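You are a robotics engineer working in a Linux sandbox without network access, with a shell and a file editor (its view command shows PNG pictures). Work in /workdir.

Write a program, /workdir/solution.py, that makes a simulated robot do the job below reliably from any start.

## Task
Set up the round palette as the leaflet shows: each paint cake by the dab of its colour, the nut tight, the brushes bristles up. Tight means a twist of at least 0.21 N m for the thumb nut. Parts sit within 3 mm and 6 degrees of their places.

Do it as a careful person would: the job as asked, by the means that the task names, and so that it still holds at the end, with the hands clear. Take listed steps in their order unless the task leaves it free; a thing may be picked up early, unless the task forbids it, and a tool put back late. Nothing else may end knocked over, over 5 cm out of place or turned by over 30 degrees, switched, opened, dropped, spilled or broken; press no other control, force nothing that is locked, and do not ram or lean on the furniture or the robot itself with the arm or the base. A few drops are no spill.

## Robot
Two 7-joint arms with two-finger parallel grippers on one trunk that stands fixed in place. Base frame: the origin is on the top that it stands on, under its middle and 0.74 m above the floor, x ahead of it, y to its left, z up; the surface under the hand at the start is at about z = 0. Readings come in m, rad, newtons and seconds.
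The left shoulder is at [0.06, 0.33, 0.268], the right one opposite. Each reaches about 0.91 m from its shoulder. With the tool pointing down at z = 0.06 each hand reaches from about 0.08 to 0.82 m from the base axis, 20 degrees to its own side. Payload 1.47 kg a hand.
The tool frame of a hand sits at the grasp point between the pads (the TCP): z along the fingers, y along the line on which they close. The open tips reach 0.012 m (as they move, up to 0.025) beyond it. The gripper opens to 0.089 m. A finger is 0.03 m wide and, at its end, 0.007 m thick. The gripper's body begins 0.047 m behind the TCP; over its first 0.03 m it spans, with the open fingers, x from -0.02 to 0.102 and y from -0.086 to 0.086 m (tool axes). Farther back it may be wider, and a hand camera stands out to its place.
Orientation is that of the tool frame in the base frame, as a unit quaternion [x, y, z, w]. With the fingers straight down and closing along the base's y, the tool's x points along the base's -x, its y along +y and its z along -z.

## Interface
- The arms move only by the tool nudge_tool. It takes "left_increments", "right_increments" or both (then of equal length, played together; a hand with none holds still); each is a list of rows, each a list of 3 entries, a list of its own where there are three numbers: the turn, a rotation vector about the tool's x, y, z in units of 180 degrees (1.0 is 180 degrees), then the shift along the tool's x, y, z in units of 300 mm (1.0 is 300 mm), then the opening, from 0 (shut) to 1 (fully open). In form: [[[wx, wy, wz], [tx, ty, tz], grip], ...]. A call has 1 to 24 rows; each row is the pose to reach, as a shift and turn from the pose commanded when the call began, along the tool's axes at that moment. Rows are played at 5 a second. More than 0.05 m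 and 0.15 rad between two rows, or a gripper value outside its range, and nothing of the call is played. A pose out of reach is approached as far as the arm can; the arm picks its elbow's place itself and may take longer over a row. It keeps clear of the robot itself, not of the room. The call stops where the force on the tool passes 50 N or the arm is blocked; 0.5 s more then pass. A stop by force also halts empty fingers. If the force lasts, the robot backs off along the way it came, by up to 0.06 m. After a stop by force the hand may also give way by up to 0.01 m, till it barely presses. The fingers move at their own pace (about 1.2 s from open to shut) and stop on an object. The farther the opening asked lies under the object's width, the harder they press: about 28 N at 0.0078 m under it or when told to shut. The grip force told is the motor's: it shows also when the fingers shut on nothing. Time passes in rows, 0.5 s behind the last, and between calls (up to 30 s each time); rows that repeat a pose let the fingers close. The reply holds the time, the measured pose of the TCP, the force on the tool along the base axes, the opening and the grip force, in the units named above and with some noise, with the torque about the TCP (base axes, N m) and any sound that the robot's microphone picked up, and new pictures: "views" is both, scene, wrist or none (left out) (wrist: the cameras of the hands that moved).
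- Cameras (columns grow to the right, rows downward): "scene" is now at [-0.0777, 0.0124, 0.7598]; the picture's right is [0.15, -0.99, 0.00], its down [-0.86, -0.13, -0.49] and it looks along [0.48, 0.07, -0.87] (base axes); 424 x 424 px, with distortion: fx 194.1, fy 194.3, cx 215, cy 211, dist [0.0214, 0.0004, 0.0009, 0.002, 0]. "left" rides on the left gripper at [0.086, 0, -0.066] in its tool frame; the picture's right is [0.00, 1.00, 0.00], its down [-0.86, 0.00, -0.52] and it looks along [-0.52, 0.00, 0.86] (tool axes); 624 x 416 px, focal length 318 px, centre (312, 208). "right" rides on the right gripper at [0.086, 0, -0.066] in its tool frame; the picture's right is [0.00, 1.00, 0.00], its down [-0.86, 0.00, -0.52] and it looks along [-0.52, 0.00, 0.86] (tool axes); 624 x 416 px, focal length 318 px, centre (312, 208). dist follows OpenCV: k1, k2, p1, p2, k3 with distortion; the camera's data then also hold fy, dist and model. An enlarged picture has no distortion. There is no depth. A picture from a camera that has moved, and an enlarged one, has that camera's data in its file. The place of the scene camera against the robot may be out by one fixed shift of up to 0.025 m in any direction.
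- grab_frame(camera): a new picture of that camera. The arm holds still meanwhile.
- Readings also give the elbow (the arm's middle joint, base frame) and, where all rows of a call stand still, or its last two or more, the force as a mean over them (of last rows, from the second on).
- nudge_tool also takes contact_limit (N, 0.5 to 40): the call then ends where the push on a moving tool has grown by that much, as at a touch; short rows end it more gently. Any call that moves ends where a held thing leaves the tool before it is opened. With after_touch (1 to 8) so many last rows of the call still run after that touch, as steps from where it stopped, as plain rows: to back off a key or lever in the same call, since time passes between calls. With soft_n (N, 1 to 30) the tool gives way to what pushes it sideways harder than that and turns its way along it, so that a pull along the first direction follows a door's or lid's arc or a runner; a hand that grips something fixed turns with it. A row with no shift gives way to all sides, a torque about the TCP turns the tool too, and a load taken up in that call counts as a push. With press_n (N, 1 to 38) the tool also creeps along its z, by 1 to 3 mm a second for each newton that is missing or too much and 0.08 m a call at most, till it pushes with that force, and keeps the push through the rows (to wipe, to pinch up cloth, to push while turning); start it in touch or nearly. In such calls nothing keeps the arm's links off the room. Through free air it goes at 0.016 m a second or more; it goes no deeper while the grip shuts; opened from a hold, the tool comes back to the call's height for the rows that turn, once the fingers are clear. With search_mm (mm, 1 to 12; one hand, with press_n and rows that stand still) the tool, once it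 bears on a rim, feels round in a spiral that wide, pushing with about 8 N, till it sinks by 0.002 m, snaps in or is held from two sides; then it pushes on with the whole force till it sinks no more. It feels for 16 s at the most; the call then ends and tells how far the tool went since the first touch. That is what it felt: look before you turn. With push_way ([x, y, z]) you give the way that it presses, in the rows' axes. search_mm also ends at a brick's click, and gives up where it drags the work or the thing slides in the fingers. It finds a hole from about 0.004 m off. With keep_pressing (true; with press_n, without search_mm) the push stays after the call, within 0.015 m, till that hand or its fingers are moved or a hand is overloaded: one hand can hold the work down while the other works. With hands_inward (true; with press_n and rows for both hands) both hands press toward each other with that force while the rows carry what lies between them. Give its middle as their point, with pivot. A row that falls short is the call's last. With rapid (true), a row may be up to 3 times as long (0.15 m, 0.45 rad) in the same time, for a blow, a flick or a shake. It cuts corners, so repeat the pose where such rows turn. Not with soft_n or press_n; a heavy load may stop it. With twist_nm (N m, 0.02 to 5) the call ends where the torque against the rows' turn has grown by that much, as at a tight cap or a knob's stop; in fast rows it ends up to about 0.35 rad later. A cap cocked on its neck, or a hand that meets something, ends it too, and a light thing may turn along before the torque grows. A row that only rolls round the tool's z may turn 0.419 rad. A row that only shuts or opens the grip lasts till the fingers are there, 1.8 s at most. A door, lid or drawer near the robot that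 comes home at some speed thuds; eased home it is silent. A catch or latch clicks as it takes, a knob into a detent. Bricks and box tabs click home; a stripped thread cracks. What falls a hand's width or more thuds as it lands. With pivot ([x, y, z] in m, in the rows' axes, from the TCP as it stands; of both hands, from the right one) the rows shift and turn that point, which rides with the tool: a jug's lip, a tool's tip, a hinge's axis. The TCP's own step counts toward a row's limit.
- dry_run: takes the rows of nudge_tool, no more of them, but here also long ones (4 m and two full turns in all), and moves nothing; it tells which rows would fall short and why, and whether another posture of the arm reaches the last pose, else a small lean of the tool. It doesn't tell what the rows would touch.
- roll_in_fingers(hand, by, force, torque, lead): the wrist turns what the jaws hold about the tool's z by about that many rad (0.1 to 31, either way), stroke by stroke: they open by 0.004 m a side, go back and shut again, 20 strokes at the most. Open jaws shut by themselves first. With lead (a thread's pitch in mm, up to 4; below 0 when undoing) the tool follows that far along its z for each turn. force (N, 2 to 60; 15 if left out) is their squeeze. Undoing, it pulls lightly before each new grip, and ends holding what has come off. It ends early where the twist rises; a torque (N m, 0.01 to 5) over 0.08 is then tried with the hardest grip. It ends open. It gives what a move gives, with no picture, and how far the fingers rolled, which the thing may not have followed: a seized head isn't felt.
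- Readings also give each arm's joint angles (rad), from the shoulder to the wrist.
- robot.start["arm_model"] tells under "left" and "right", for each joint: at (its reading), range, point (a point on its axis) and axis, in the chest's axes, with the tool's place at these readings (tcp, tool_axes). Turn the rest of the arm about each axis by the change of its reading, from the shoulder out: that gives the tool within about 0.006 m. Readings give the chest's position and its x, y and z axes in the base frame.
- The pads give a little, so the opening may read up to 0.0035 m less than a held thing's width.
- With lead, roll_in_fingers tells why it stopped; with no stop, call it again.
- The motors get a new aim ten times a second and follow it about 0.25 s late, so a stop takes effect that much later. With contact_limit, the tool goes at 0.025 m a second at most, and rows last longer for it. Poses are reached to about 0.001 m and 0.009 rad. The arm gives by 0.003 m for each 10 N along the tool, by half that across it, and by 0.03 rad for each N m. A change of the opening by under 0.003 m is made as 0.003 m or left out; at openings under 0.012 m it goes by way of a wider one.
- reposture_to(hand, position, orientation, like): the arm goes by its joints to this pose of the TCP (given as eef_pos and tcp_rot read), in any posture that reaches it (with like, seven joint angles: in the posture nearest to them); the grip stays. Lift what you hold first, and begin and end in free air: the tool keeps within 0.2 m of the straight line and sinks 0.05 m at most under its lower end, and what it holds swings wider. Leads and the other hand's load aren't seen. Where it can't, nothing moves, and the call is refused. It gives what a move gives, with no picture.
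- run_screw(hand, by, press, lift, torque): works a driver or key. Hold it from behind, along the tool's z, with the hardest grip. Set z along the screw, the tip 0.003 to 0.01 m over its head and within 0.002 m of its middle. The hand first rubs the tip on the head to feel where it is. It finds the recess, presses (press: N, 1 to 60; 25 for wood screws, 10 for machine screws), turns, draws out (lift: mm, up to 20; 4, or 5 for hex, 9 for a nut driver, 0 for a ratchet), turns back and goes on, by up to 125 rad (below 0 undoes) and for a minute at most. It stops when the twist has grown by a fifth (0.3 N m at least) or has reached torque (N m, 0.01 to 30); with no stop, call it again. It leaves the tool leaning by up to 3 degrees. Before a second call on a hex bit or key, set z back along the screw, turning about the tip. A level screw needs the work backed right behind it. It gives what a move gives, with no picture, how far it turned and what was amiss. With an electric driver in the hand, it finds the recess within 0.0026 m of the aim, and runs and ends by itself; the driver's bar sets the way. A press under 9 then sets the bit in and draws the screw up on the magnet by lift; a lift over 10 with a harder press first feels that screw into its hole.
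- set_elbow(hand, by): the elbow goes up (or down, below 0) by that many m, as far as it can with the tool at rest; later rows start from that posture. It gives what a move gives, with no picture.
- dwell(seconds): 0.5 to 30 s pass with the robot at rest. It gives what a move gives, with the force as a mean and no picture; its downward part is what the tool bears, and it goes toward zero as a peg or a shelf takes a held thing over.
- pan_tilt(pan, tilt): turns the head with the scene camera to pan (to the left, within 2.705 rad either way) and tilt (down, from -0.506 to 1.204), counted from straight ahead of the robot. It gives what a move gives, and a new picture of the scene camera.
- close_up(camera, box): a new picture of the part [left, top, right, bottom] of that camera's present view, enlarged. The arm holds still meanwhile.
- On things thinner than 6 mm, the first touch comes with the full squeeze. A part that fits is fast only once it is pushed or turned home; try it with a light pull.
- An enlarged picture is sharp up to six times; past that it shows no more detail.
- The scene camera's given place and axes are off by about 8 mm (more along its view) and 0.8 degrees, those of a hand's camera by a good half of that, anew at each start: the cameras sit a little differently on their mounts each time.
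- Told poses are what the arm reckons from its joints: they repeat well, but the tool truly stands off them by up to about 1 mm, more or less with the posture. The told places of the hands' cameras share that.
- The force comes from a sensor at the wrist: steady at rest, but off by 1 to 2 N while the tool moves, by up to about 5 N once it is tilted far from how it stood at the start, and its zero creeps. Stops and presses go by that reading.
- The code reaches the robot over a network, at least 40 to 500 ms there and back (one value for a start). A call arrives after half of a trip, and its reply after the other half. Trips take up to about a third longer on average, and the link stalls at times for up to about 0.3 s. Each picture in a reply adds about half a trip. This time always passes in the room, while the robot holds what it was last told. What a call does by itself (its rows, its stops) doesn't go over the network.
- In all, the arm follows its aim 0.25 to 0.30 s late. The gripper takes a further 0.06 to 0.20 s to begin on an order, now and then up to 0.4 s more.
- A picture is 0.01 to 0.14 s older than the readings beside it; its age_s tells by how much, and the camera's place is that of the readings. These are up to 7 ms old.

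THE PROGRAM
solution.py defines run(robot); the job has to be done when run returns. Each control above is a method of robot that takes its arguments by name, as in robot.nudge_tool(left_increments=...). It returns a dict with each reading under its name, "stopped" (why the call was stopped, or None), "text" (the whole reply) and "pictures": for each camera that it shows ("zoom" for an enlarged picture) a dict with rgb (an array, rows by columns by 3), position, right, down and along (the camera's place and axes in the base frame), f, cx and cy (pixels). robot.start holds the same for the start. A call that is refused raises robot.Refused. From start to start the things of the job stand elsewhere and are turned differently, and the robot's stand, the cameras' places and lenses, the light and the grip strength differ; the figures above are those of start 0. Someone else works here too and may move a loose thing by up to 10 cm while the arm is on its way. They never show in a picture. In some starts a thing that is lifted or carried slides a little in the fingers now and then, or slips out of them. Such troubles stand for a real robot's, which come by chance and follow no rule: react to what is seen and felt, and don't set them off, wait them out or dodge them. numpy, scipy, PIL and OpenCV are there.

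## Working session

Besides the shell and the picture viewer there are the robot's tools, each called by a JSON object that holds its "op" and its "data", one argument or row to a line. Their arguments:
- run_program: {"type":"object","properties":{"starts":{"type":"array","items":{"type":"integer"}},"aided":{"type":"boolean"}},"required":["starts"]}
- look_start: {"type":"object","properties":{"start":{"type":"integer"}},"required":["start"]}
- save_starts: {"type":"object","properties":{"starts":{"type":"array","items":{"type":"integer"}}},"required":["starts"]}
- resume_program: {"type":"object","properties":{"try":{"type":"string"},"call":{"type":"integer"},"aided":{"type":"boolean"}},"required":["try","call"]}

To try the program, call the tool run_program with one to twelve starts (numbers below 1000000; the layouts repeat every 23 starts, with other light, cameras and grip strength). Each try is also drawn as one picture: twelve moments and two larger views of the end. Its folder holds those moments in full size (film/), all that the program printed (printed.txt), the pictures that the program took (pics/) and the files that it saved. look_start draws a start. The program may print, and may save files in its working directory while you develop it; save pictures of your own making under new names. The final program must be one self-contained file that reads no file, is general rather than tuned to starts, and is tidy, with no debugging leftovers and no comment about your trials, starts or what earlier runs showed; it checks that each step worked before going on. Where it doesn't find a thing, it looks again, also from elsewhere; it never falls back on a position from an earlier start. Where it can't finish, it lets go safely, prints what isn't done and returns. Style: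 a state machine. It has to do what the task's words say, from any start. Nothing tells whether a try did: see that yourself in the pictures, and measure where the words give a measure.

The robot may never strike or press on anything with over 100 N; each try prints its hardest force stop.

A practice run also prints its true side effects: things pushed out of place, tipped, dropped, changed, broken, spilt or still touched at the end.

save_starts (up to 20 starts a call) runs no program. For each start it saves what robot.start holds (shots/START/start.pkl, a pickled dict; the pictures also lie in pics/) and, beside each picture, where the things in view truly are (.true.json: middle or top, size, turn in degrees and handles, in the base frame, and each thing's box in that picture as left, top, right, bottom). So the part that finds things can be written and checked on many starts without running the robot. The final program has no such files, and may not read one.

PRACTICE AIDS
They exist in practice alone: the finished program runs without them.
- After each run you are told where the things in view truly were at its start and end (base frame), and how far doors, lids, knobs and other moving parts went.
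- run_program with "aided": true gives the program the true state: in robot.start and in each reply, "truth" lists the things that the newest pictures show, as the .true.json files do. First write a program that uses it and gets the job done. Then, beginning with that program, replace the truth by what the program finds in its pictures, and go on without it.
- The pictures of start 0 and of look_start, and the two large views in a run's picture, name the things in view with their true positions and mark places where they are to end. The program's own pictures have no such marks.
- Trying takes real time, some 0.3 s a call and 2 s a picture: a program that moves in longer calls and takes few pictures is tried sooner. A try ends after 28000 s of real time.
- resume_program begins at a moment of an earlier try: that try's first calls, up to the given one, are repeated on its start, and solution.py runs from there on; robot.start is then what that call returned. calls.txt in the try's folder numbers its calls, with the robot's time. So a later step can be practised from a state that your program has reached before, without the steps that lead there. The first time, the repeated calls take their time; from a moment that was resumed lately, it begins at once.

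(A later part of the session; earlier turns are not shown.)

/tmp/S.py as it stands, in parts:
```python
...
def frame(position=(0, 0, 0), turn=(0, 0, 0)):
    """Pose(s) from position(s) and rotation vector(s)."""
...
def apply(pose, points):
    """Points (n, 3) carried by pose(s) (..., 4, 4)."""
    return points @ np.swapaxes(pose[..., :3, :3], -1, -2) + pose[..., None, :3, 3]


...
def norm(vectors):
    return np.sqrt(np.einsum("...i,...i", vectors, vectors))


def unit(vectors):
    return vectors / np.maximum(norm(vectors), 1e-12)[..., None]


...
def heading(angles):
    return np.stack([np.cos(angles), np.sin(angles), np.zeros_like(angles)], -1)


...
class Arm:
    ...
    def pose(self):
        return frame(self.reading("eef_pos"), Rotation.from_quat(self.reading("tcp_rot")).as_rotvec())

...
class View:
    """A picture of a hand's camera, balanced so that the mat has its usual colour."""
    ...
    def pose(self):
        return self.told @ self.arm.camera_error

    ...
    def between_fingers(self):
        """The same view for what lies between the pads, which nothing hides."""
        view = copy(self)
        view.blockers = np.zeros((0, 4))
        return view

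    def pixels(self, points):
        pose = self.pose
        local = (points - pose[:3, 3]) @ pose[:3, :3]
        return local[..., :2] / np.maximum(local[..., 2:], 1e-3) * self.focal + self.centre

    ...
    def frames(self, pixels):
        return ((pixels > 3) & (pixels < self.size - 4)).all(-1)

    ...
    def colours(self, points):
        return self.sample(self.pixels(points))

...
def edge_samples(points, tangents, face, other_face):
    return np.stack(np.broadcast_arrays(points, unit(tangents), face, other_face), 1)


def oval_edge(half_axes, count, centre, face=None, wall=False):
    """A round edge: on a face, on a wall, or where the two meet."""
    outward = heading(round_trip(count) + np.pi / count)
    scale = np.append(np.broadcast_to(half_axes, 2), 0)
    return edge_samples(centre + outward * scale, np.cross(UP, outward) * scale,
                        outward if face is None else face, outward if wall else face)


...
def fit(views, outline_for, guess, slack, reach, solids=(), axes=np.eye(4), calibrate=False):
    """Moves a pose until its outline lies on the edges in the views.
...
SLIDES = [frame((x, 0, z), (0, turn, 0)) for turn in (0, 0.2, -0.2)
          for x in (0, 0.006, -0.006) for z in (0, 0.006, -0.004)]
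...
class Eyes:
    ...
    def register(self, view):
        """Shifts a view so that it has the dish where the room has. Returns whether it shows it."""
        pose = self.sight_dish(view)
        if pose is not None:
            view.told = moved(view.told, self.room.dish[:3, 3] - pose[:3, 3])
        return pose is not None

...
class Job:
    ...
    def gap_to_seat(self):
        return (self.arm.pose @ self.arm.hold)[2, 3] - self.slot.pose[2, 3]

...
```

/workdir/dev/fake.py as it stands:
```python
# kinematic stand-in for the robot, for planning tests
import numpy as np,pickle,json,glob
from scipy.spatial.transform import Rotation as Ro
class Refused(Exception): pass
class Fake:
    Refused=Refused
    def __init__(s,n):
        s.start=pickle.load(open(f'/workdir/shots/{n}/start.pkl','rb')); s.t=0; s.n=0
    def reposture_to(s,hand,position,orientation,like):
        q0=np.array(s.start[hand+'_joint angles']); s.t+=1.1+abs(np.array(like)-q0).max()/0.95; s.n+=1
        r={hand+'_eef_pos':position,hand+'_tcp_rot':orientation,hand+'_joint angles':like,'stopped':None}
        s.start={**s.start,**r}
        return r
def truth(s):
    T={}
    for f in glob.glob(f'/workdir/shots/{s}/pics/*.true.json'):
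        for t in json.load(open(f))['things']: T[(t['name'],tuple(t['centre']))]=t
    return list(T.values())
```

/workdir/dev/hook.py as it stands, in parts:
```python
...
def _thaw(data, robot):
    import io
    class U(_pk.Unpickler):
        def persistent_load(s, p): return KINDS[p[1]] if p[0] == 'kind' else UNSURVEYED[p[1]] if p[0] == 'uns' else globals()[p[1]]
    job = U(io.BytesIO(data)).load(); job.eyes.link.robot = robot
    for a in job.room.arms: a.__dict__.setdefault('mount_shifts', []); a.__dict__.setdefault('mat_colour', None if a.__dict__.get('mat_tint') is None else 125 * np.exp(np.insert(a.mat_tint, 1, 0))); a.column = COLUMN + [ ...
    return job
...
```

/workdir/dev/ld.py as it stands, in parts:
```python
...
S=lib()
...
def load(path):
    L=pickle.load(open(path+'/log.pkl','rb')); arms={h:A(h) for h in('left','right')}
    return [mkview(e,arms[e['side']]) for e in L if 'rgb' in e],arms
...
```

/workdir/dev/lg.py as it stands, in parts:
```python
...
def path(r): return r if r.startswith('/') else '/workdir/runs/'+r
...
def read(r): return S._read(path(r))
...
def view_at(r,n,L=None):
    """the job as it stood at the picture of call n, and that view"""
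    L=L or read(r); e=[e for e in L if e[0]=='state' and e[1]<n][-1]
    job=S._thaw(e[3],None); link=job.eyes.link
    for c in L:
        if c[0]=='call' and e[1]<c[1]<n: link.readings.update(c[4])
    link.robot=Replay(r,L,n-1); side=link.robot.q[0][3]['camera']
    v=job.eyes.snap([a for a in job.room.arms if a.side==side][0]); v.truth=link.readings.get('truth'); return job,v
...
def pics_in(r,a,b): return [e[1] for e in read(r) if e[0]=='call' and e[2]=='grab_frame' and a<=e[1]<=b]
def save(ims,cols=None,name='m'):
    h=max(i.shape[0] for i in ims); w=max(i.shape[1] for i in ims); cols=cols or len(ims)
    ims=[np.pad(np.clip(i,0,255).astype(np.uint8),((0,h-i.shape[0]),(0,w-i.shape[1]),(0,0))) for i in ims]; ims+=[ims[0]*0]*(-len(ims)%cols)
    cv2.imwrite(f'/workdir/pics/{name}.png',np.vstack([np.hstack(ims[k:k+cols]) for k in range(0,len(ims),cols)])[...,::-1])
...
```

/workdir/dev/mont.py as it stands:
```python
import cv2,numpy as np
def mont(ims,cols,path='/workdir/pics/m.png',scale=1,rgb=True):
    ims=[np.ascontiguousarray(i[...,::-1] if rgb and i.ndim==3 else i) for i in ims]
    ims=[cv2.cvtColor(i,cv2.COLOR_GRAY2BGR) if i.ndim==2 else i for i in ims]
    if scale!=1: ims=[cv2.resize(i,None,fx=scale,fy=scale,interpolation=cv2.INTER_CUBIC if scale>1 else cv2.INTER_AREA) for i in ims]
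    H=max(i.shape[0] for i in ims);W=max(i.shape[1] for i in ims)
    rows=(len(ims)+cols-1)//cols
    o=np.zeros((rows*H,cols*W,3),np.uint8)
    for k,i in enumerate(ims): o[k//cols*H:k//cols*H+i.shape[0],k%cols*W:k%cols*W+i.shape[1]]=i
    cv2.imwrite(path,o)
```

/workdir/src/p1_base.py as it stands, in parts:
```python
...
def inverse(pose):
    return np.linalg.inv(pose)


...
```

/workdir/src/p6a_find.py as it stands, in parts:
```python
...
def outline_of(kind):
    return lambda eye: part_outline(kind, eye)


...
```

View /workdir/pics/m.png

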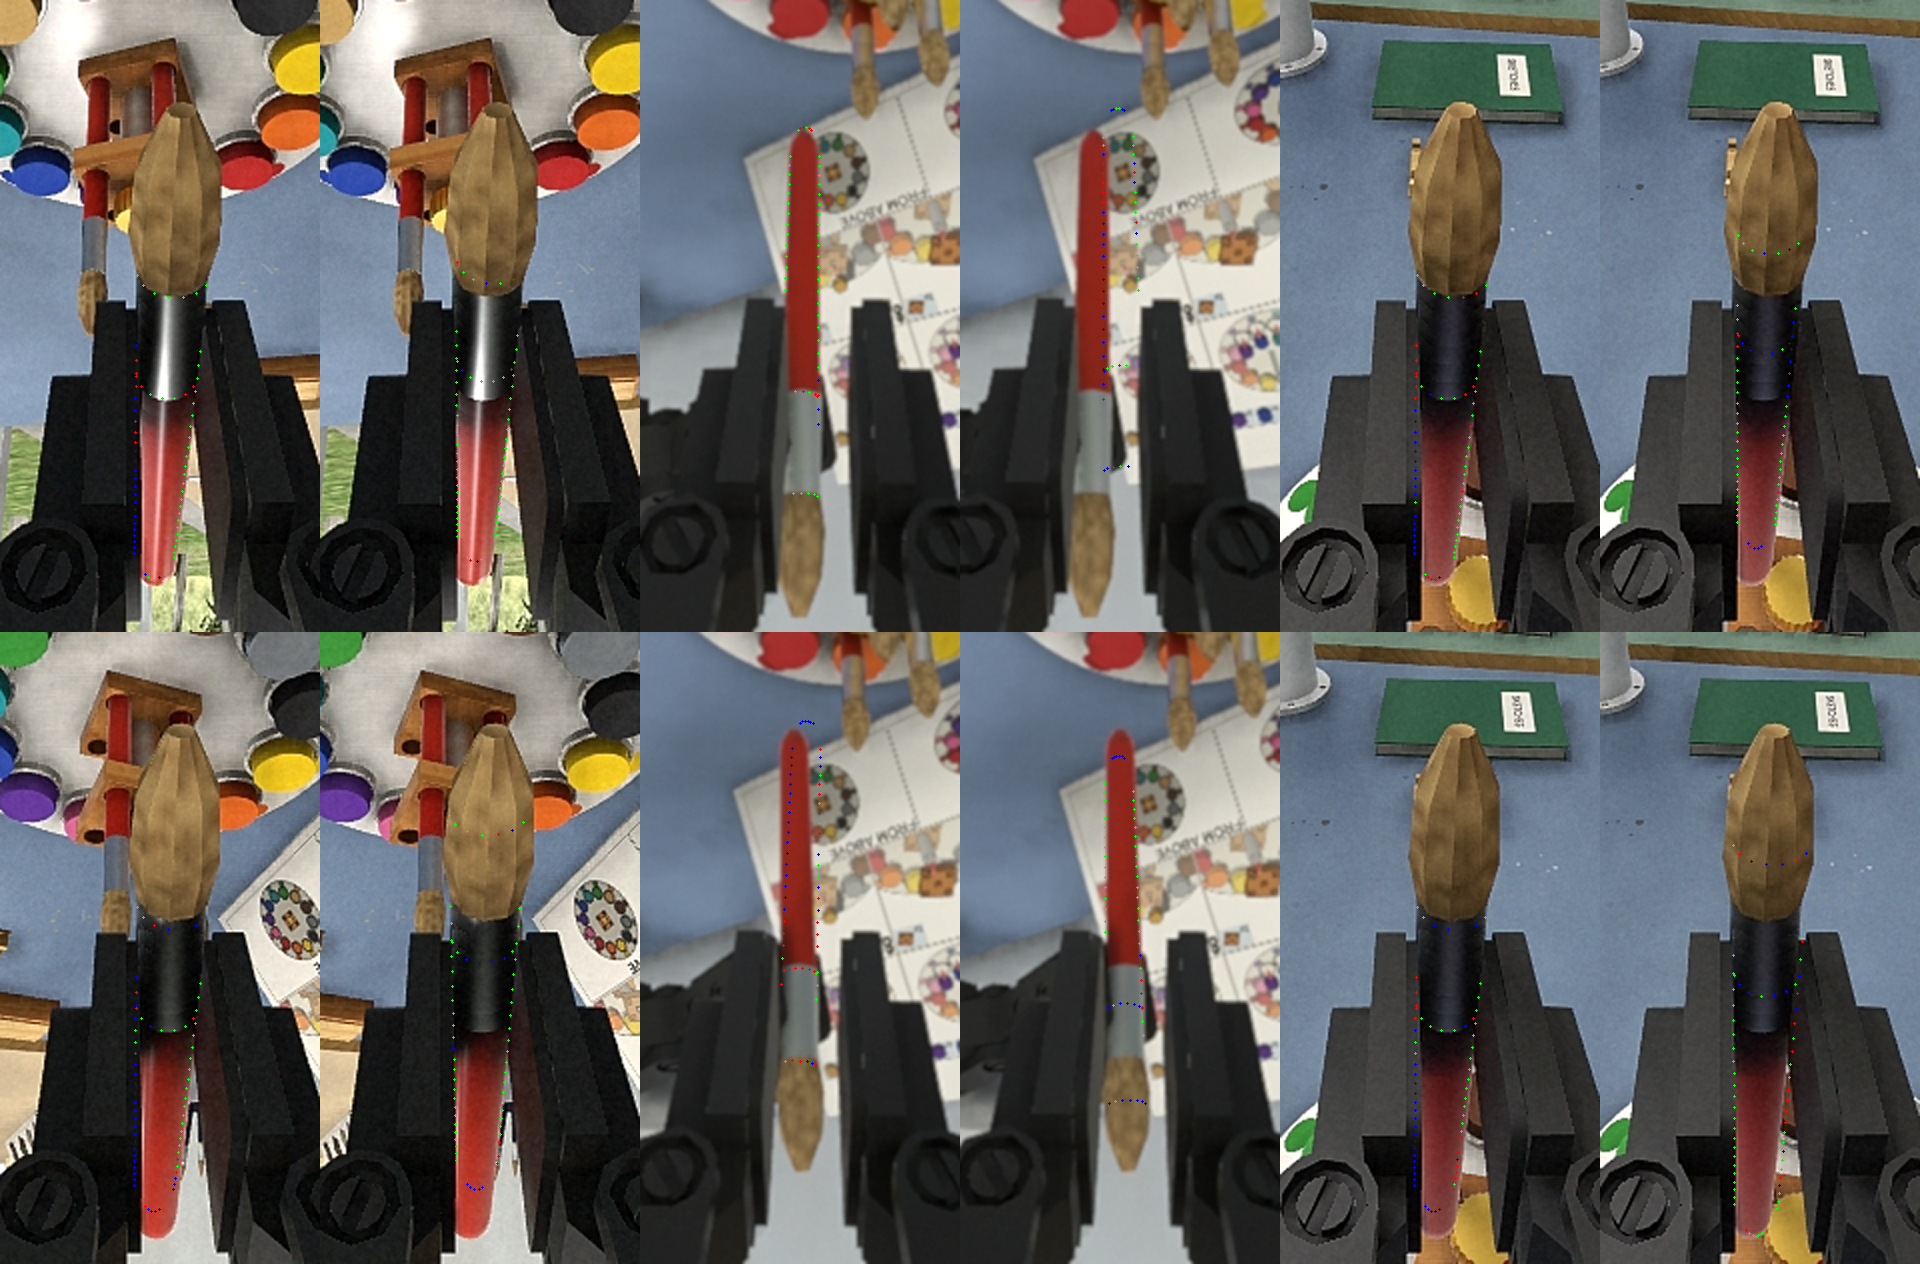

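```bash
cd /workdir; grep -n "BRUSH" src/p1_base.py src/p6a_find.py src/p6b_seek.py src/p3_room.py | cut -c1-190; python3 - <<'P'
import sys; sys.path[:0]=['/workdir/dev']
from lg import *
r='034_start96'
L=read(r)
def hold_at(n):
    e=[e for e in L if e[0]=='state' and e[1]>=n][0]; return S._thaw(e[3],None).arm.hold
for own,side,h0 in ((561,None,559),(570,567,564),(570,567,559)):
    job,v=view_at(r,own); views=[v.between_fingers()]
    if side:
        j2,s=view_at(r,side); print('reg',j2.eyes.register(s)); views.append(s)
    slack=S.IN_HAND if side else S.IN_HAND_UNTURNED
    print(own,side)
    for slide in S.SLIDES[:9]:
        f=S.fit(views,S.outline_of(S.BRUSH),v.tool@slide@hold_at(h0),slack,0.003,axes=v.tool)
        h=S.inverse(v.tool)@f.pose
        print(np.round(slide[:3,3]*1000),round(f.support,2),np.round(h[:3,3]*1000,1),np.round(h[:3,2],3))
P
ls runs | sed 's/_start.*//' | uniq -c
```

```text
src/p1_base.py:54:        return (foot, foot + BRUSH_HANDLE) if self is BRUSH else (foot + self.boss, -foot)
src/p1_base.py:74:BRUSH = Kind("brush", ("lacquer",), 0.0056, 0.162, 0.009, (
src/p1_base.py:78:KINDS = (BRUSH, PLATE, SLEEVE, NUT, CAKE)
src/p1_base.py:87:SEAT_SHIFT, BRUSH_SEAT_SHIFT, SEAT_TURN = 0.0025, 0.005, np.radians(5.5)
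src/p1_base.py:92:BRUSH_TAPER, BRUSH_HANDLE, BRUSH_FERRULE = 0.012, 0.105, 0.133    # from the handle's end
src/p1_base.py:93:BRUSH_END_RADIUS = 0.003
src/p1_base.py:94:BRUSH_ON_REST, REST_SPAN, REST_HALF_WIDTH, REST_TOP = 0.018, (0.043, 0.111), 0.02, 0.02
src/p1_base.py:279:        if self.kind is BRUSH:
src/p1_base.py:280:            return BRUSH.height + 0.03
src/p1_base.py:290:        return (shift < (BRUSH_SEAT_SHIFT if self.kind is BRUSH else SEAT_SHIFT)
src/p1_base.py:307:            *[slot(BRUSH, "lacquer", DISH_FLOOR, POST_SHOULDER, hole) for hole in PLATE_HOLES]]
src/p6a_find.py:67:    spots = apply(pose, np.outer(BRUSH_HANDLE - BRUSH.height / 2 + np.array([0.004, 0.006, 0.008]), UP))
src/p6a_find.py:68:    spots += unit(np.cross(pose[:3, 2], np.cross(view.eye - spots, pose[:3, 2]))) * BRUSH.radius
src/p6a_find.py:75:    face_up = abs(pose[2, 2]) > 0.7 and kind is not BRUSH
src/p6a_find.py:80:    if len(spots) < 3 or kind is BRUSH and not shows_ferrule(view, pose, solids):
src/p6a_find.py:110:    points, colours = view.plan(centre, reach + BRUSH.height, BRUSH_ON_REST)
src/p6a_find.py:115:            pose = moved(lying(BRUSH_ON_REST, way),
src/p6a_find.py:116:                         middle + heading(way) * (length / 2 + BRUSH.height / 2 - BRUSH_HANDLE))
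src/p6a_find.py:124:    return solid_of(kind, other).distance(pose[:3, 3]) < (0.016 if kind is BRUSH else kind.radius / 2)
src/p6a_find.py:138:    if kind is BRUSH:
src/p6a_find.py:198:    middle = brush[:3, 3] + brush[:3, 2] * (np.mean(REST_SPAN) - BRUSH.height / 2)
src/p3_room.py:85:            if part.kind is BRUSH and not part.upset:
src/p3_room.py:123:                 and (part.kind is BRUSH or colour_gap(COLOURS[part.colour], colour) < 0.5)]
561 None
[0. 0. 0.] 0.78 [-29.7   1.1  34.3] [ 0.975 -0.013 -0.22 ]
[0. 0. 6.] 0.87 [-28.    1.2  35.6] [ 0.975 -0.01  -0.222]
[ 0.  0. -4.] 0.81 [-39.9   1.2  36.4] [ 0.975 -0.011 -0.22 ]
[6. 0. 0.] 0.78 [-23.4   0.9  32.3] [ 0.976 -0.014 -0.219]
[6. 0. 6.] 0.81 [-19.3   1.2  33.5] [ 0.976 -0.01  -0.22 ]
[ 6.  0. -4.] 0.84 [-29.1   1.   33.5] [ 0.976 -0.013 -0.218]
[-6.  0.  0.] 0.82 [-40.2   1.2  36.6] [ 0.976 -0.011 -0.219]
[-6.  0.  6.] 0.78 [-29.8   1.1  34.3] [ 0.976 -0.013 -0.218]
[-6.  0. -4.] 0.79 [-46.3   1.2  36.7] [ 0.976 -0.012 -0.218]
reg True
570 567
[0. 0. 0.] 0.56 [-27.7   1.1  35.3] [ 0.964 -0.017 -0.265]
[0. 0. 6.] 0.64 [-28.5   1.5  42.5] [ 0.981 -0.011 -0.195]
[ 0.  0. -4.] 0.6 [-26.9   0.9  30.3] [ 0.978 -0.015 -0.21 ]
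[6. 0. 0.] 0.56 [-23.6   1.4  38.5] [ 0.971 -0.011 -0.24 ]
[6. 0. 6.] 0.64 [-22.8   1.7  41.4] [ 0.98  -0.006 -0.197]
[ 6.  0. -4.] 0.6 [-22.4   0.9  31.4] [ 0.974 -0.016 -0.225]
[-6.  0.  0.] 0.51 [-35.    1.3  36.6] [ 0.975 -0.011 -0.222]
[-6.  0.  6.] 0.57 [-34.4   1.6  41.7] [ 0.972 -0.009 -0.237]
[-6.  0. -4.] 0.66 [-34.3   1.   28.6] [ 0.983 -0.014 -0.182]
reg True
570 567
[0. 0. 0.] 0.71 [-26.6   0.2  28.1] [ 0.983 -0.003 -0.186]
[0. 0. 6.] 0.52 [-27.3   1.3  35.2] [ 0.982 -0.008 -0.187]
[ 0.  0. -4.] 0.6 [-27.7   0.4  27.4] [ 0.976  0.01  -0.219]
[6. 0. 0.] 0.69 [-20.5   0.2  26.8] [ 0.982 -0.002 -0.189]
[6. 0. 6.] 0.55 [-20.6   1.1  33.4] [ 0.973 -0.014 -0.229]
[ 6.  0. -4.] 0.61 [-22.7   0.3  27. ] [ 0.98   0.001 -0.197]
[-6.  0.  0.] 0.67 [-34.6   1.   28.7] [ 0.984 -0.014 -0.18 ]
[-6.  0.  6.] 0.57 [-30.6   1.1  33.8] [ 0.981 -0.013 -0.193]
[-6.  0. -4.] 0.59 [-28.8   1.   26. ] [ 0.971 -0.008 -0.238]
      1 002
      1 003
      1 004
      1 005
      1 006
      1 007
      1 008
      1 009
      1 010
      3 011
      9 012
      3 013
      1 014
      4 015
      4 016
      1 017
      6 018
      9 019
      1 020
      1 021
      8 022
      2 023
     10 024
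     12 025
      1 026
     12 027
     12 028
     12 034
```

```bash
cd /workdir; cat runs/02[4-8]_*/printed.txt runs/034_*/printed.txt | grep -v "^calls\|^DROP" | sed -E 's/-?[0-9]+\.[0-9]+ mm/N mm/; s/[a-z]+ paint cake/cake/' | sort | uniq -c | sort -rn | head -50; sed -n 30,110p src/p1_base.py; cat dev/hook.py
```

```text
     48 grasp: the cake has left the fingers
     46 the palette is set up
     28 grasp: the brush has left the fingers
     25 grasp: the spacer sleeve has left the fingers
     23 approach: the cake is not where it was
     22 grasp: the thumb nut has left the fingers
     18 grasp: the brush plate has left the fingers
     16 search: the spacer sleeve is not to be found
     13 search: the cake is not to be found
     13 insert: the brush stopped N mm over its seat
     12 DEV STOP
     10 search: the thumb nut is not to be found
      9 approach: the left arm cannot get to where it is wanted
      8 set_down: the left arm cannot get to where it is wanted
      8 grasp: the left hand was stopped: stopped in row 6 (left hand): the held thing left the tool; the commanded pose is now the measured one
      7 grasp: the fingers have not got the cake
      7 align: the dish is not where it was
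      6 insert: the thumb nut stopped N mm over its seat
      6 grasp: the right hand was stopped: stopped in row 6 (right hand): the held thing left the tool; the commanded pose is now the measured one
      5 grasp: the cake is not where it was
      5 approach: no hand can take the thumb nut
      4 grasp: the thumb nut is not where it was
      4 grasp: the right hand was stopped: stopped in row 5 (right hand): the held thing left the tool; the commanded pose is now the measured one
      3 carry: the left arm was stopped on its way: stopped (left hand): the held thing left the tool; the commanded pose is now the measured one
      3 carry: the left arm cannot get to where it is wanted
      3 approach: no hand can take the spacer sleeve
      3 align: as the cake sits in the fingers, they have no room
      2 approach: the thumb nut is not where it was
      2 approach: the spacer sleeve is not where it was
      2 approach: the right arm cannot get to where it is wanted
      1 verify: the spacer sleeve does not sit in its place
      1 search: the right arm was stopped on its way: stopped (right hand): the force on the tool passed its limit at 132 N (the readings are from after the stop); the commanded pose is now the measured one
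      1 search: the right arm was stopped on its way: stopped (right hand): the force on the tool passed its limit at 103 N (the readings are from after the stop); the commanded pose is now the measured one
      1 insert: the cake stopped N mm over its seat
      1 insert: the brush has met nothing at its seat
      1 grasp: there is no room for the fingers at the brush
      1 grasp: the fingers have not got the thumb nut
      1 grasp: the fingers have not got the brush plate
      1 glide back None [ 0.5  -0.47 -0.4   2.68  2.54 -0.62 -2.27] [-0.58 -1.08  0.56  3.1   0.67  0.75 -0.31]
      1 glide back None [ 0.44 -0.46 -0.39  2.67  2.32 -0.44 -2.29] [-0.57 -0.8   0.53  3.04  0.94  0.35 -0.75]
      1 glide back None [ 0.37 -0.45 -0.37  2.67  2.09 -0.27 -2.32] [-0.21 -0.53  0.17  2.9   1.21  0.02 -1.32]
      1 glide back None [ 0.31 -0.45 -0.36  2.66  1.87 -0.09 -2.34] [ 0.1  -0.43 -0.17  2.7   1.77 -0.01 -2.19]
      1 glide back None [ 0.25 -0.44 -0.35  2.66  1.65  0.09 -2.36] [ 0.1  -0.43 -0.22  2.67  1.63  0.15 -2.33]
      1 glide back None [ 0.19 -0.43 -0.34  2.65  1.42  0.27 -2.39] [ 0.1  -0.42 -0.26  2.65  1.45  0.3  -2.4 ]
      1 glide back None [ 0.13 -0.43 -0.33  2.65  1.2   0.44 -2.41] [ 0.1  -0.42 -0.3   2.64  1.2   0.45 -2.4 ]
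      1 glide back None [ 0.07 -0.42 -0.32  2.64  0.97  0.62 -2.43] [ 0.06 -0.42 -0.31  2.64  0.98  0.63 -2.44]
      1 glide None [-0.51 -1.    0.45  3.04  0.68  0.75 -0.58] [-0.49 -0.99  0.43  3.04  0.66  0.74 -0.56]
      1 glide None [-0.44 -0.92  0.35  2.98  0.7   0.76 -0.85] [-0.4  -0.91  0.3   2.99  0.65  0.74 -0.82]
      1 glide None [-0.37 -0.83  0.24  2.92  0.71  0.77 -1.12] [-0.33 -0.82  0.2   2.93  0.67  0.75 -1.09]
      1 glide None [-0.3  -0.75  0.14  2.87  0.72  0.78 -1.39] [-0.24 -0.74  0.08  2.87  0.67  0.75 -1.36]
    depth: float        # how far the fingers' leading corner passes the part's axis
    level: float        # of the fingers' lowest corner, over the part's underside
    cost: float


@dataclass(frozen=True)
class Kind:
    """Shape of a part. Its frame sits at its middle, with z pointing up once it is in place."""
    name: str
    colours: tuple
    radius: float       # half the side, if it is square
    height: float
    drop: float         # from this far over its seat it slides home when it is let go
    grips: tuple
    rounding: float = 0.0       # radius of its rims
    boss: float = 0.0           # height of a narrower stub under it
    square: bool = False
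    reversible: bool = True
    mirror: float = 0.0         # share of its outline that may vanish as it mirrors the mat

    @property
    def span(self):
        """From where to where along its z the part has its full width and its own colour."""
        foot = -self.height / 2
        return (foot, foot + BRUSH_HANDLE) if self is BRUSH else (foot + self.boss, -foot)


# The cakes in the order of the leaflet's steps 2 to 4.
CAKE_ORDER = ("pink", "red", "orange", "yellow", "green", "teal", "blue", "purple",
              "black", "grey", "brown", "beige")
CAKE = Kind("paint cake", CAKE_ORDER, 0.0189, 0.019, 0.003, (
    Grip(0, 0.015, 0.008, 0), Grip(0.3, 0.021, 0.008, 0.6), Grip(-0.3, 0.021, 0.008, 1),
    Grip(0.6, 0.021, 0.008, 1.4), Grip(-0.6, 0.018, 0.008, 2), Grip(0.9, 0.016, 0.008, 2.5)),
    rounding=0.002)
PLATE = Kind("brush plate", ("wood",), 0.0275, 0.014, 0.006, (
    Grip(0.54, 0.012, 0.002, 0), Grip(0.72, 0.014, 0.002, 0.5), Grip(0.3, 0.018, 0.002, 0.5),
    Grip(0, 0.015, 0.002, 0.8), Grip(-0.5, 0.010, 0.002, 2)), square=True)
SLEEVE = Kind("spacer sleeve", ("steel",), 0.011, 0.050, 0.01, (
    Grip(0, 0.015, 0.026, 0), Grip(0.35, 0.019, 0.022, 0.6), Grip(-0.3, 0.019, 0.022, 1),
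    Grip(0.8, 0.009, 0.012, 2), Grip(-0.8, 0.009, 0.012, 2.5), Grip(1.1, 0.009, 0.016, 2.5)),
    mirror=0.15)
NUT = Kind("thumb nut", ("brass",), 0.0135, 0.018, 0.004, (
    Grip(0, 0.015, 0.007, 0), Grip(0.4, 0.021, 0.004, 1), Grip(-0.4, 0.018, 0.004, 1.5),
    Grip(0.8, 0.0115, -0.004, 3), Grip(-0.8, 0.0115, -0.004, 3.5)), boss=0.006, reversible=False)
BRUSH = Kind("brush", ("lacquer",), 0.0056, 0.162, 0.009, (
    Grip(-0.75, 0.007, 0.103, 0), Grip(-1.0, 0.007, 0.104, 0.7), Grip(-1.2, 0.006, 0.107, 2),
    Grip(-1.0, 0.0045, 0.092, 1.5), Grip(-1.2, 0.0045, 0.092, 2.5), Grip(1.35, 0.0045, 0.093, 4),
    Grip(1.4, 0.007, 0.115, 6)), reversible=False)
KINDS = (BRUSH, PLATE, SLEEVE, NUT, CAKE)

DISH_RADIUS, DISH_FLOOR = 0.136, 0.012
WELL_RING, WELL_RADIUS, WELL_RIM = 0.095, 0.023, 0.019
DAB_RING, DAB_LEVEL, DAB_HALF_AXES = 0.1255, 0.0127, (0.0073, 0.0116)
POST_HALF, POST_SHOULDER, POST_TOP = 0.005, 0.090, 0.100
CRUISE = POST_TOP + 0.015       # things are carried with their underside at this height
THREAD_START, THREAD_PITCH_MM = 0.0975, 1.25
TIGHTENING_NM = 0.30            # the task asks for 0.21 at least
SEAT_SHIFT, BRUSH_SEAT_SHIFT, SEAT_TURN = 0.0025, 0.005, np.radians(5.5)
PLATE_HOLES = 0.0187 * np.array([(1, 1, 0), (1, -1, 0), (-1, 1, 0), (-1, -1, 0)])
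PLATE_HOLE_RADIUS, PLATE_SQUARE_HALF = 0.0066, 0.0055
SLEEVE_BORE = 0.0072
NUT_BORE, NUT_BOSS_RADIUS, NUT_MEAN_RADIUS = 0.004, 0.0083, 0.0131
BRUSH_TAPER, BRUSH_HANDLE, BRUSH_FERRULE = 0.012, 0.105, 0.133    # from the handle's end
BRUSH_END_RADIUS = 0.003
BRUSH_ON_REST, REST_SPAN, REST_HALF_WIDTH, REST_TOP = 0.018, (0.043, 0.111), 0.02, 0.02
LEAFLET_WIDTH, LEAFLET_HEIGHT, LEAFLET_LEAN = 0.42, 0.27, np.radians(30)
CLUTTER_HEIGHT = 0.035

# The dabs, anticlockwise from the dish's x axis, along which the post's sides run.
DAB_ORDER = ("yellow", "black", "grey", "brown", "beige", "green", "teal", "blue", "purple",
             "pink", "red", "orange")
COLOURS = {"pink": (222, 116, 164), "red": (186, 57, 55), "orange": (222, 115, 51),
           "yellow": (234, 205, 46), "green": (71, 151, 69), "teal": (51, 155, 164),
           "blue": (58, 84, 175), "purple": (108, 70, 161), "black": (60, 60, 61),
           "grey": (138, 144, 149), "brown": (108, 73, 56), "beige": (192, 162, 104),
           "white": (230, 231, 224), "wood": (205, 140, 80), "brass": (180, 150, 70),
           "glint": (255, 255, 200), "gold": (200, 155, 50), "lacquer": (170, 55, 45),
           "steel": (140, 142, 144), "bore": (40, 44, 52), "mat": (112, 130, 152)}
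SHEENS = {"brass": ("gold", "glint"), "steel": ("bore",)}       # how else a metal may look

# ---------------------------------------------------------------------------------------------


# ---- development hooks (not part of the final program)
import pickle as _pk, time as _tm, os as _os
_OPT = dict(resume=None, stop_after=None)
try: _OPT.update(eval(open('/workdir/dev/opt.txt').read()))
except FileNotFoundError: pass
class _Rec:
    def __init__(s, robot):
        s.r = robot; s.start = robot.start; s.Refused = robot.Refused; s.n = 0; s.f = open('log.pkl', 'wb'); s.t = robot.start.get('time_s', 0)
        s.put('start', s.slim(robot.start))
    def slim(s, r):
        r = dict(r)
        if r.get('pictures'): r['pictures'] = {k: {**v, 'rgb': None} for k, v in r['pictures'].items()}
        return r
    def put(s, *a): _pk.dump(a, s.f); s.f.flush()
    def __getattr__(s, name):
        def call(**kw):
            s.n += 1
            try: r = getattr(s.r, name)(**kw)
            except s.r.Refused as e:
                s.put('refused', s.n, name, kw, str(e)); raise
            s.t = r.get('time_s', s.t)
            s.put('call', s.n, name, kw, s.slim(r)); return r
        return call
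def _freeze(job):
    link = job.eyes.link; robot = link.robot; pics = link.readings.pop('pictures', None); link.robot = None
    class P(_pk.Pickler):
        def persistent_id(s, o):
            if isinstance(o, Kind): return ('kind', KINDS.index(o))
            if isinstance(o, Solid) and o in UNSURVEYED: return ('uns', UNSURVEYED.index(o))
            if isinstance(o, type) and globals().get(o.__name__) is o and o.__module__ == __name__: return ('cls', o.__name__)
    import io; b = io.BytesIO(); P(b).dump(job); link.robot = robot
    return b.getvalue()
def _thaw(data, robot):
    import io
    class U(_pk.Unpickler):
        def persistent_load(s, p): return KINDS[p[1]] if p[0] == 'kind' else UNSURVEYED[p[1]] if p[0] == 'uns' else globals()[p[1]]
    job = U(io.BytesIO(data)).load(); job.eyes.link.robot = robot
    for a in job.room.arms: a.__dict__.setdefault('mount_shifts', []); a.__dict__.setdefault('mat_colour', None if a.__dict__.get('mat_tint') is None else 125 * np.exp(np.insert(a.mat_tint, 1, 0))); a.column = COLUMN + [*a.shoulder[:2], 0, 0]
    return job
def _read(path):
    out = []
    with open(path + '/log.pkl', 'rb') as f:
        try:
            while True: out.append(_pk.load(f))
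        except EOFError: return out
def run(robot):
    rec = _Rec(robot); state = State.SURVEY
    if _OPT['resume']:
        path, n = _OPT['resume']
        e = [e for e in _read(path) if e[0] == 'state' and e[1] == n][0]
        job = _thaw(e[3], rec); state = State[e[2]]; rec.n = n
    else: job = Job(rec)
    t0 = _tm.time()
    while state is not State.DONE:
        rec.put('state', rec.n, state.name, _freeze(job), str(job.slot), rec.t, _tm.time() - t0)
        if _OPT['stop_after'] is not None and sum(s.part is not None for s in job.slots) >= _OPT['stop_after'] and job.surveyed: break
        if job.setbacks >= _OPT.get('setbacks', 5): print('DEV STOP'); break
        state = job.step(state)
    print('calls', rec.n, 'sim', round(rec.t), 'real', round(_tm.time() - t0), 'cpu', round(_tm.process_time()))
if _OPT.get('drops'):
    _grasp = Job.grasp; _seen = []; _plan = []
    def _dropping(self):
        if not _plan:
            g = np.random.default_rng(int(abs(self.room.dish[0, 3]) * 1e7))
            _plan.extend([-1, *g.choice(12, _OPT['drops'][0], replace=False)])
            for n, p in zip((12 + 2 * g.integers(2), 13, 15, 17 + g.integers(4)), _OPT['drops'][1:]):
                if g.random() < p: _plan.append(n)
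        out = _grasp(self); n = self.slots.index(self.slot)
        if n in _plan and n not in _seen:
            _seen.append(n); arm = self.arm; g = arm.grip
            arm.set_opening(2 * self.part.kind.radius + 0.006); arm.set_opening(g)
            print('DROP', self.part); self.check_load()
        return out
    Job.grasp = _dropping
```

```bash
cd /workdir; grep -H "the brush stopped\|brush has met\|as the brush" runs/02[4-8]_*/printed.txt runs/034_*/printed.txt; nproc; cat > dev/bh.py <<'P'
# dataset of brush in-hand measurements
import sys; sys.path[:0]=['/workdir/dev']
from lg import *
import pickle
def cases(r):
    L=read(r); st=[e for e in L if e[0]=='state']; out=[]; nominal=None
    for k,(a,b) in enumerate(zip(st,st[1:])):
        if a[4]!='brush': continue
        if a[2]=='GRASP': nominal=S._thaw(b[3],None).arm.hold; first=True
        if a[2] in('CARRY','ALIGN'):
            ps=pics_in(r,a[1]+1,b[1])
            if not ps: continue
            ja,jb=S._thaw(a[3],None),S._thaw(b[3],None)
            end=None
            if a[2]=='ALIGN' and b[2]=='INSERT':
                c=st[k+2]; jc=S._thaw(c[3],None); 
                calls=[e for e in L if e[0]=='call' and b[1]<e[1]<=c[1]]
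                end=(c[2],len(calls),jc.gap_to_seat())
            out.append(dict(run=r,state=a[2],pics=ps,nominal=nominal,before=ja.arm.hold,after=jb.arm.hold,end=end,side=ja.arm.side))
    return out
if __name__=='__main__':
    runs=sorted(d.split('/')[-1] for p in('027','028','034') for d in glob.glob(f'/workdir/runs/{p}_*'))
    from multiprocessing import Pool
    C=sum(Pool(4).map(cases,runs),[])
    pickle.dump(C,open('/workdir/dev/bh.pkl','wb'))
    for c in C:
        if c['state']=='ALIGN':
            d=S.inverse(c['nominal'])@c['after']; dt=c['after'][:3,3]-c['nominal'][:3,3]
            ax=dt@c['nominal'][:3,2]; across=np.cross(c['nominal'][:3,2],[0,1,0])@dt
            e=c['end']
            if abs(ax)>0.002 or abs(across)>0.002 or not e or e[1]>2 or abs(e[2])>0.002:
                print(c['run'],c['pics'],f"ax {ax*1e3:.1f} across {across*1e3:.1f} y {dt[1]*1e3:.1f} turn {np.degrees(np.arccos(min(1,c['after'][:3,2]@c['nominal'][:3,2]))):.1f}",e and (e[0],e[1],round(e[2]*1e3,1)))
    print(len(C))
P
python3 dev/bh.py
```

```text
runs/024_start0/printed.txt:insert: the brush stopped 77.6 mm over its seat
runs/024_start11/printed.txt:insert: the brush stopped 77.4 mm over its seat
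runs/024_start11/printed.txt:insert: the brush stopped 77.3 mm over its seat
runs/024_start11/printed.txt:insert: the brush stopped 77.3 mm over its seat
runs/024_start11/printed.txt:insert: the brush stopped 75.4 mm over its seat
runs/024_start11/printed.txt:insert: the brush stopped 74.5 mm over its seat
runs/024_start11/printed.txt:insert: the brush stopped 56.0 mm over its seat
runs/027_start77/printed.txt:insert: the brush stopped 77.2 mm over its seat
runs/027_start79/printed.txt:insert: the brush stopped 10.7 mm over its seat
runs/028_start100/printed.txt:insert: the brush stopped 77.8 mm over its seat
runs/028_start98/printed.txt:insert: the brush stopped 77.2 mm over its seat
runs/034_start421/printed.txt:insert: the brush stopped 76.6 mm over its seat
runs/034_start96/printed.txt:insert: the brush has met nothing at its seat
runs/034_start96/printed.txt:insert: the brush stopped 11.1 mm over its seat
runs/034_start96/printed.txt:align: as the brush sits in the fingers, they have no room
2
027_start69 [528] ax 0.1 across 2.1 y 0.1 turn 0.6 ('RELEASE', 2, np.float64(6.1))
027_start69 [613, 615] ax 0.3 across -3.1 y 0.2 turn 1.5 ('RELEASE', 2, np.float64(-0.4))
027_start71 [525, 527] ax -0.5 across 2.3 y -0.7 turn 0.1 ('RELEASE', 2, np.float64(0.2))
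027_start77 [458] ax -0.5 across 3.1 y -0.1 turn 0.1 ('RECOVER', 5, np.float64(77.2))
027_start78 [507, 510] ax -0.0 across 1.0 y 0.2 turn 0.3 ('RELEASE', 2, np.float64(2.1))
027_start79 [538, 542] ax -0.1 across 0.8 y -0.6 turn 0.5 ('RELEASE', 2, np.float64(7.2))
027_start79 [668, 671] ax -0.7 across -6.0 y 0.4 turn 2.7 ('RECOVER', 5, np.float64(10.7))
027_start79 [688, 691] ax 1.0 across -3.3 y 0.3 turn 5.7 ('RELEASE', 2, np.float64(-1.0))
028_start100 [454] ax 0.6 across 2.2 y -0.6 turn 0.2 ('RELEASE', 2, np.float64(-0.0))
028_start100 [513, 516] ax 0.5 across 2.6 y -0.7 turn 0.5 ('RECOVER', 5, np.float64(77.8))
028_start98 [423] ax -0.1 across 2.3 y 0.1 turn 0.6 ('RELEASE', 2, np.float64(-1.0))
028_start98 [479, 481] ax 0.1 across -0.8 y 0.0 turn 1.1 ('RECOVER', 5, np.float64(77.2))
028_start98 [498, 500] ax 0.2 across -2.3 y -0.1 turn 0.5 ('RELEASE', 3, np.float64(8.1))
034_start257 [591, 594] ax -3.3 across 2.4 y 0.2 turn 0.4 ('RELEASE', 2, np.float64(4.7))
034_start284 [525] ax 0.1 across 3.0 y 0.2 turn 0.1 ('RELEASE', 2, np.float64(7.5))
034_start347 [552, 555] ax -0.4 across 2.2 y -0.6 turn 0.1 ('RELEASE', 2, np.float64(-0.6))
034_start368 [614, 616] ax 0.1 across -2.7 y -0.4 turn 3.0 ('RELEASE', 2, np.float64(-0.1))
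034_start397 [569] ax -0.9 across 2.6 y 0.2 turn 0.2 ('RELEASE', 2, np.float64(-1.3))
034_start421 [575] ax -0.7 across 3.9 y -0.4 turn 0.1 ('RECOVER', 5, np.float64(76.6))
034_start96 [567, 570] ax -5.1 across 12.2 y 1.5 turn 1.5 ('RECOVER', 2, np.float64(-4.4))
034_start96 [584, 587] ax 11.4 across -2.7 y 0.8 turn 4.9 ('RECOVER', 5, np.float64(11.1))
034_start96 [604, 607] ax 17.1 across -2.2 y 0.6 turn 6.8 None
034_start96 [643, 646] ax 1.3 across -3.0 y 0.3 turn 0.2 ('RELEASE', 2, np.float64(8.9))
295
```

```bash
cd /workdir; cat > dev/bh2.py <<'P'
import sys; sys.path[:0]=['/workdir/dev']
from lg import *
import pickle
C=pickle.load(open('/workdir/dev/bh.pkl','rb'))
D=[]
for c in C:
    r=c['run']
    try:
        job,v=view_at(r,c['pics'][-1]); views=[v.between_fingers()]
        if c['state']=='ALIGN' and len(c['pics'])==2:
            j2,s=view_at(r,c['pics'][0]); j2.eyes.register(s); views.append(s)
    except Exception as e: print(r,c['pics'],e); continue
    for w in views:
        w.image=np.clip(w.image,0,2000).astype(np.float16); w.err=w.arm.camera_error; w.arm=None
    D.append({**c,'views':[w.__dict__ for w in views]})
pickle.dump(D,open('/tmp/bh_views.pkl','wb')); print(len(D))
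P
time python3 dev/bh2.py; free -g | head -2; cat dev/ld.py
```

```text
295
               total        used        free      shared  buff/cache   available
Mem:               3           0           2           0           1           3
import sys,pickle,glob,types,numpy as np,cv2,importlib.util
sys.path[:0]=['/workdir/dev']
from mont import mont
import fake
np.set_printoptions(precision=4,suppress=True,linewidth=220)
def lib():
    m=types.ModuleType('S'); sys.modules['S']=m
    src=''.join(open(f).read() for f in sorted(glob.glob('/workdir/src/p*.py')))
    open('/tmp/S.py','w').write(src); exec(compile(src,'/tmp/S.py','exec'),m.__dict__); return m
S=lib()
def mkview(e,arm):
    arm.pose=e['tool']; t=e['told']
    v=S.View(arm,dict(position=t[:3,3],right=t[:3,0],down=t[:3,1],along=t[:3,2],f=e['focal'],cx=e['centre'][0]+.5,cy=e['centre'][1]+.5,rgb=e['rgb']),e['blockers'][34:])
    v.rgb=e['rgb']; v.name=e['name']; v.truth=e.get('truth'); v.e=e; return v
class A:
    def __init__(s,side): s.side=side; s.camera_error=np.eye(4); s.load=None; s.opening=0.012; s.mat_tint=None
def load(path):
    L=pickle.load(open(path+'/log.pkl','rb')); arms={h:A(h) for h in('left','right')}
    return [mkview(e,arms[e['side']]) for e in L if 'rgb' in e],arms
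def survey(n): return load(glob.glob(f'/workdir/runs/01[12]_start{n}')[0])
def truth(vs):
    T={}
    for v in vs:
        for t in v.truth or []: T[(t['name'],tuple(t['centre']))]=t
    return list(T.values())
def calibrated(n):
    vs,arms=survey(n); R=[S.find_dish(v) for v in vs]
    for side,arm in arms.items():
        V=[v for v,r in zip(vs,R) if r is not None and v.arm is arm]; g=[r for v,r in zip(vs,R) if r is not None and v.arm is arm][0]
        f=S.fit(V,S.dish_outline,g,S.ON_A_LEVEL,0.012,calibrate=True); f=S.fit(V,S.dish_outline,f.pose,S.ON_A_LEVEL,0.003,calibrate=True)
    return vs,arms,f.pose
def draw(v,outline_for,pose,half=None,scale=3,solids=()):
    t=S.trace(v,outline_for,pose,0,solids); c=v.pixels(pose[:3,3]); 
    if t is None: return np.zeros((10,10,3),np.uint8)
    px=v.pixels(S.apply(pose,t.points)); half=half or int(abs(px-c).max()+8)
    M=np.array([[scale,0,-(c[0]-half)*scale],[0,scale,-(c[1]-half)*scale]],float)
    im=np.clip(cv2.warpAffine(v.image,M,(int(2*half*scale),)*2,flags=cv2.INTER_CUBIC),0,255).astype(np.uint8)
    m=abs(t.misfit(pose))
    for p,s,e in zip(px,t.sharp,m):
        q=(M@[*p,1]).round().astype(int); cv2.circle(im,tuple(map(int,q)),1,(0,255,0) if s and e<1 else (255,0,0) if s else (0,0,255),-1)
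    return im
real	0m22.507s
user	0m19.703s
sys	0m2.218s
```

```bash
cd /workdir; cat > dev/bh3.py <<'P'
import sys; sys.path[:0]=['/workdir/dev']
from lg import *
import pickle,types
D=pickle.load(open('/tmp/bh_views.pkl','rb'))
def views_of(c):
    out=[]
    for d in c['views']:
        v=S.View.__new__(S.View); v.__dict__.update(d); v.image=d['image'].astype(np.float32); v.arm=types.SimpleNamespace(camera_error=d['err']); out.append(v)
    return out
if __name__=='__main__':
    levels=np.arange(0.095,0.170,0.00025); rs=np.arange(-0.010,0.010,0.00025); acc=0;n=0; ims=[]
    for c in D:
        if len(c['views'])==2 and c['end'] and c['end'][0]=='RELEASE' and abs(c['end'][2])<0.001:
            own,v=views_of(c); pose=own.tool@c['after']
            eye=S.apply(S.inverse(pose),v.eye[None])[0]
            if abs(eye[2]-0.06)/S.norm(eye)>0.3: continue
            side=S.unit(np.cross(S.UP,eye))
            pts=S.apply(pose,(levels[:,None,None]-0.081)*S.UP+rs[None,:,None]*side) if False else ((levels[:,None,None]-0.081)*S.UP+rs[None,:,None]*side)@pose[:3,:3].T+pose[:3,3]
            if not v.frames(v.pixels(pts)).all(): continue
            im=v.colours(pts); acc=acc+im; n+=1
            if len(ims)<11: ims.append(cv2.resize(im,None,fx=2,fy=2))
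    m=acc/n; print(n)
    ims.append(cv2.resize(m.astype(np.float32),None,fx=2,fy=2))
    g=m[...,0]-m[...,2]
    for k in range(144,len(levels),6):
        d=np.gradient(g[k]); print(round(levels[k]*1e3,1),round(rs[d.argmax()]*1e3,2),round(rs[d.argmin()]*1e3,2),round(float(g[k].max())))
    save(ims,12)
P
python3 dev/bh3.py
```

```text
85
131.0 -4.25 4.5 6
132.5 -5.5 5.5 15
134.0 -5.75 5.75 24
135.5 -6.0 5.75 30
137.0 -6.25 6.0 35
138.5 -6.5 6.25 39
140.0 -6.75 6.5 42
141.5 -6.75 6.5 45
143.0 -6.5 6.5 48
144.5 -6.5 6.25 50
146.0 -6.25 6.25 51
147.5 -6.25 6.0 52
149.0 -6.0 6.0 53
150.5 -5.75 5.75 54
152.0 -5.75 5.75 55
153.5 -5.5 5.25 56
155.0 -4.75 4.5 57
156.5 -4.0 4.0 57
158.0 -3.25 3.25 57
159.5 -2.75 2.5 57
161.0 -2.25 2.0 52
162.5 -2.0 1.75 27
164.0 -1.75 1.5 7
165.5 -1.5 3.75 7
167.0 -1.5 -6.0 8
168.5 9.75 -8.0 10
170.0 8.75 -4.0 12
```

View /workdir/pics/m.png

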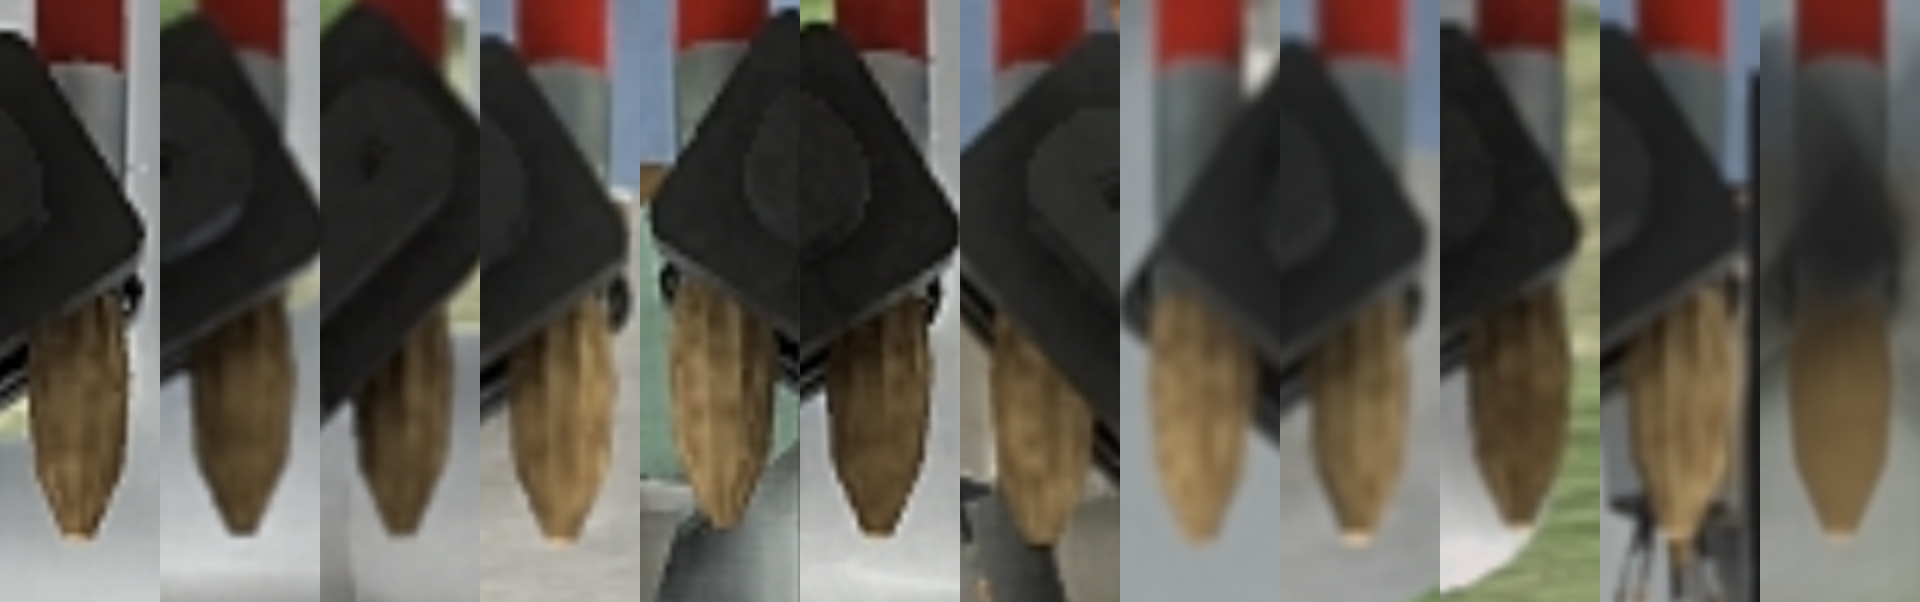

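```bash
cd /workdir; cp -r src /tmp/src_before_head; cat > dev/bh4.py <<'P'
import sys; sys.path[:0]=['/workdir/dev']
from bh3 import *
from multiprocessing import Pool
np=S.np
HEAD=np.array([(0.133,0.0056),(0.1405,0.0066),(0.1525,0.0057),(0.162,0.0018)])
def head_edges(eye,n=12):
    levels=np.linspace(0.135,0.161,n); radii=np.interp(levels,*HEAD.T); slopes=(np.interp(levels+1e-4,*HEAD.T)-radii)/1e-4
    z=levels-0.081; c=(radii+slopes*(eye[2]-z))/S.norm(eye[:2]); ok=abs(c)<1
    spread=np.arccos(c[ok]); outward=S.heading(np.arctan2(eye[1],eye[0])+np.r_[-spread,spread])
    radii,slopes,z=(np.tile(a[ok],2)[:,None] for a in (radii,slopes,z))
    pts=outward*radii+z*S.UP
    fl=S.edge_samples(pts,S.UP+slopes*outward,S.unit(eye-pts),S.unit(eye-pts))
    top=0.081*S.UP; far=S.unit(eye*[1,1,0])*np.sign(top[2]-eye[2])
    rim=S.oval_edge(0.0018,16,top,S.unit(eye-top)); rim=rim[(rim[:,0]-top)@far>0.5*0.0018]
    return np.concatenate([fl,rim])
old=S.outline_of(S.BRUSH)
new=lambda eye: np.concatenate([old(eye),head_edges(eye)])
def measure(views,hold,outline):
    slack=S.IN_HAND if len(views)>1 else S.IN_HAND_UNTURNED; best=None; tool=views[0].tool
    for k,slide in enumerate(S.SLIDES):
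        f=S.fit(views,outline,tool@slide@hold,slack,0.003,axes=tool)
        if best is None or f.support>best.support+0.06: best=f
        if best.support>0.82: break
    return S.inverse(tool)@best.pose,best.support,k
def one(i):
    c=D[i]; V=views_of(c); g=np.random.default_rng(i); out={}
    pert=S.frame((g.uniform(-.005,.005),0,g.uniform(-.005,.005)))
    for name,o in (('old',old),('new',new)):
        out[name]=measure(V,c['nominal'],o)
        out[name+'_p']=measure(V,pert@c['nominal'],o)
    return out
if __name__=='__main__':
    R=Pool(2).map(one,range(len(D)),4)
    pickle.dump(R,open('/tmp/bh_R.pkl','wb'))
P
export OMP_NUM_THREADS=1 OPENBLAS_NUM_THREADS=1; time python3 dev/bh4.py
```

```text
real	0m41.371s
user	1m16.508s
sys	0m0.366s
```

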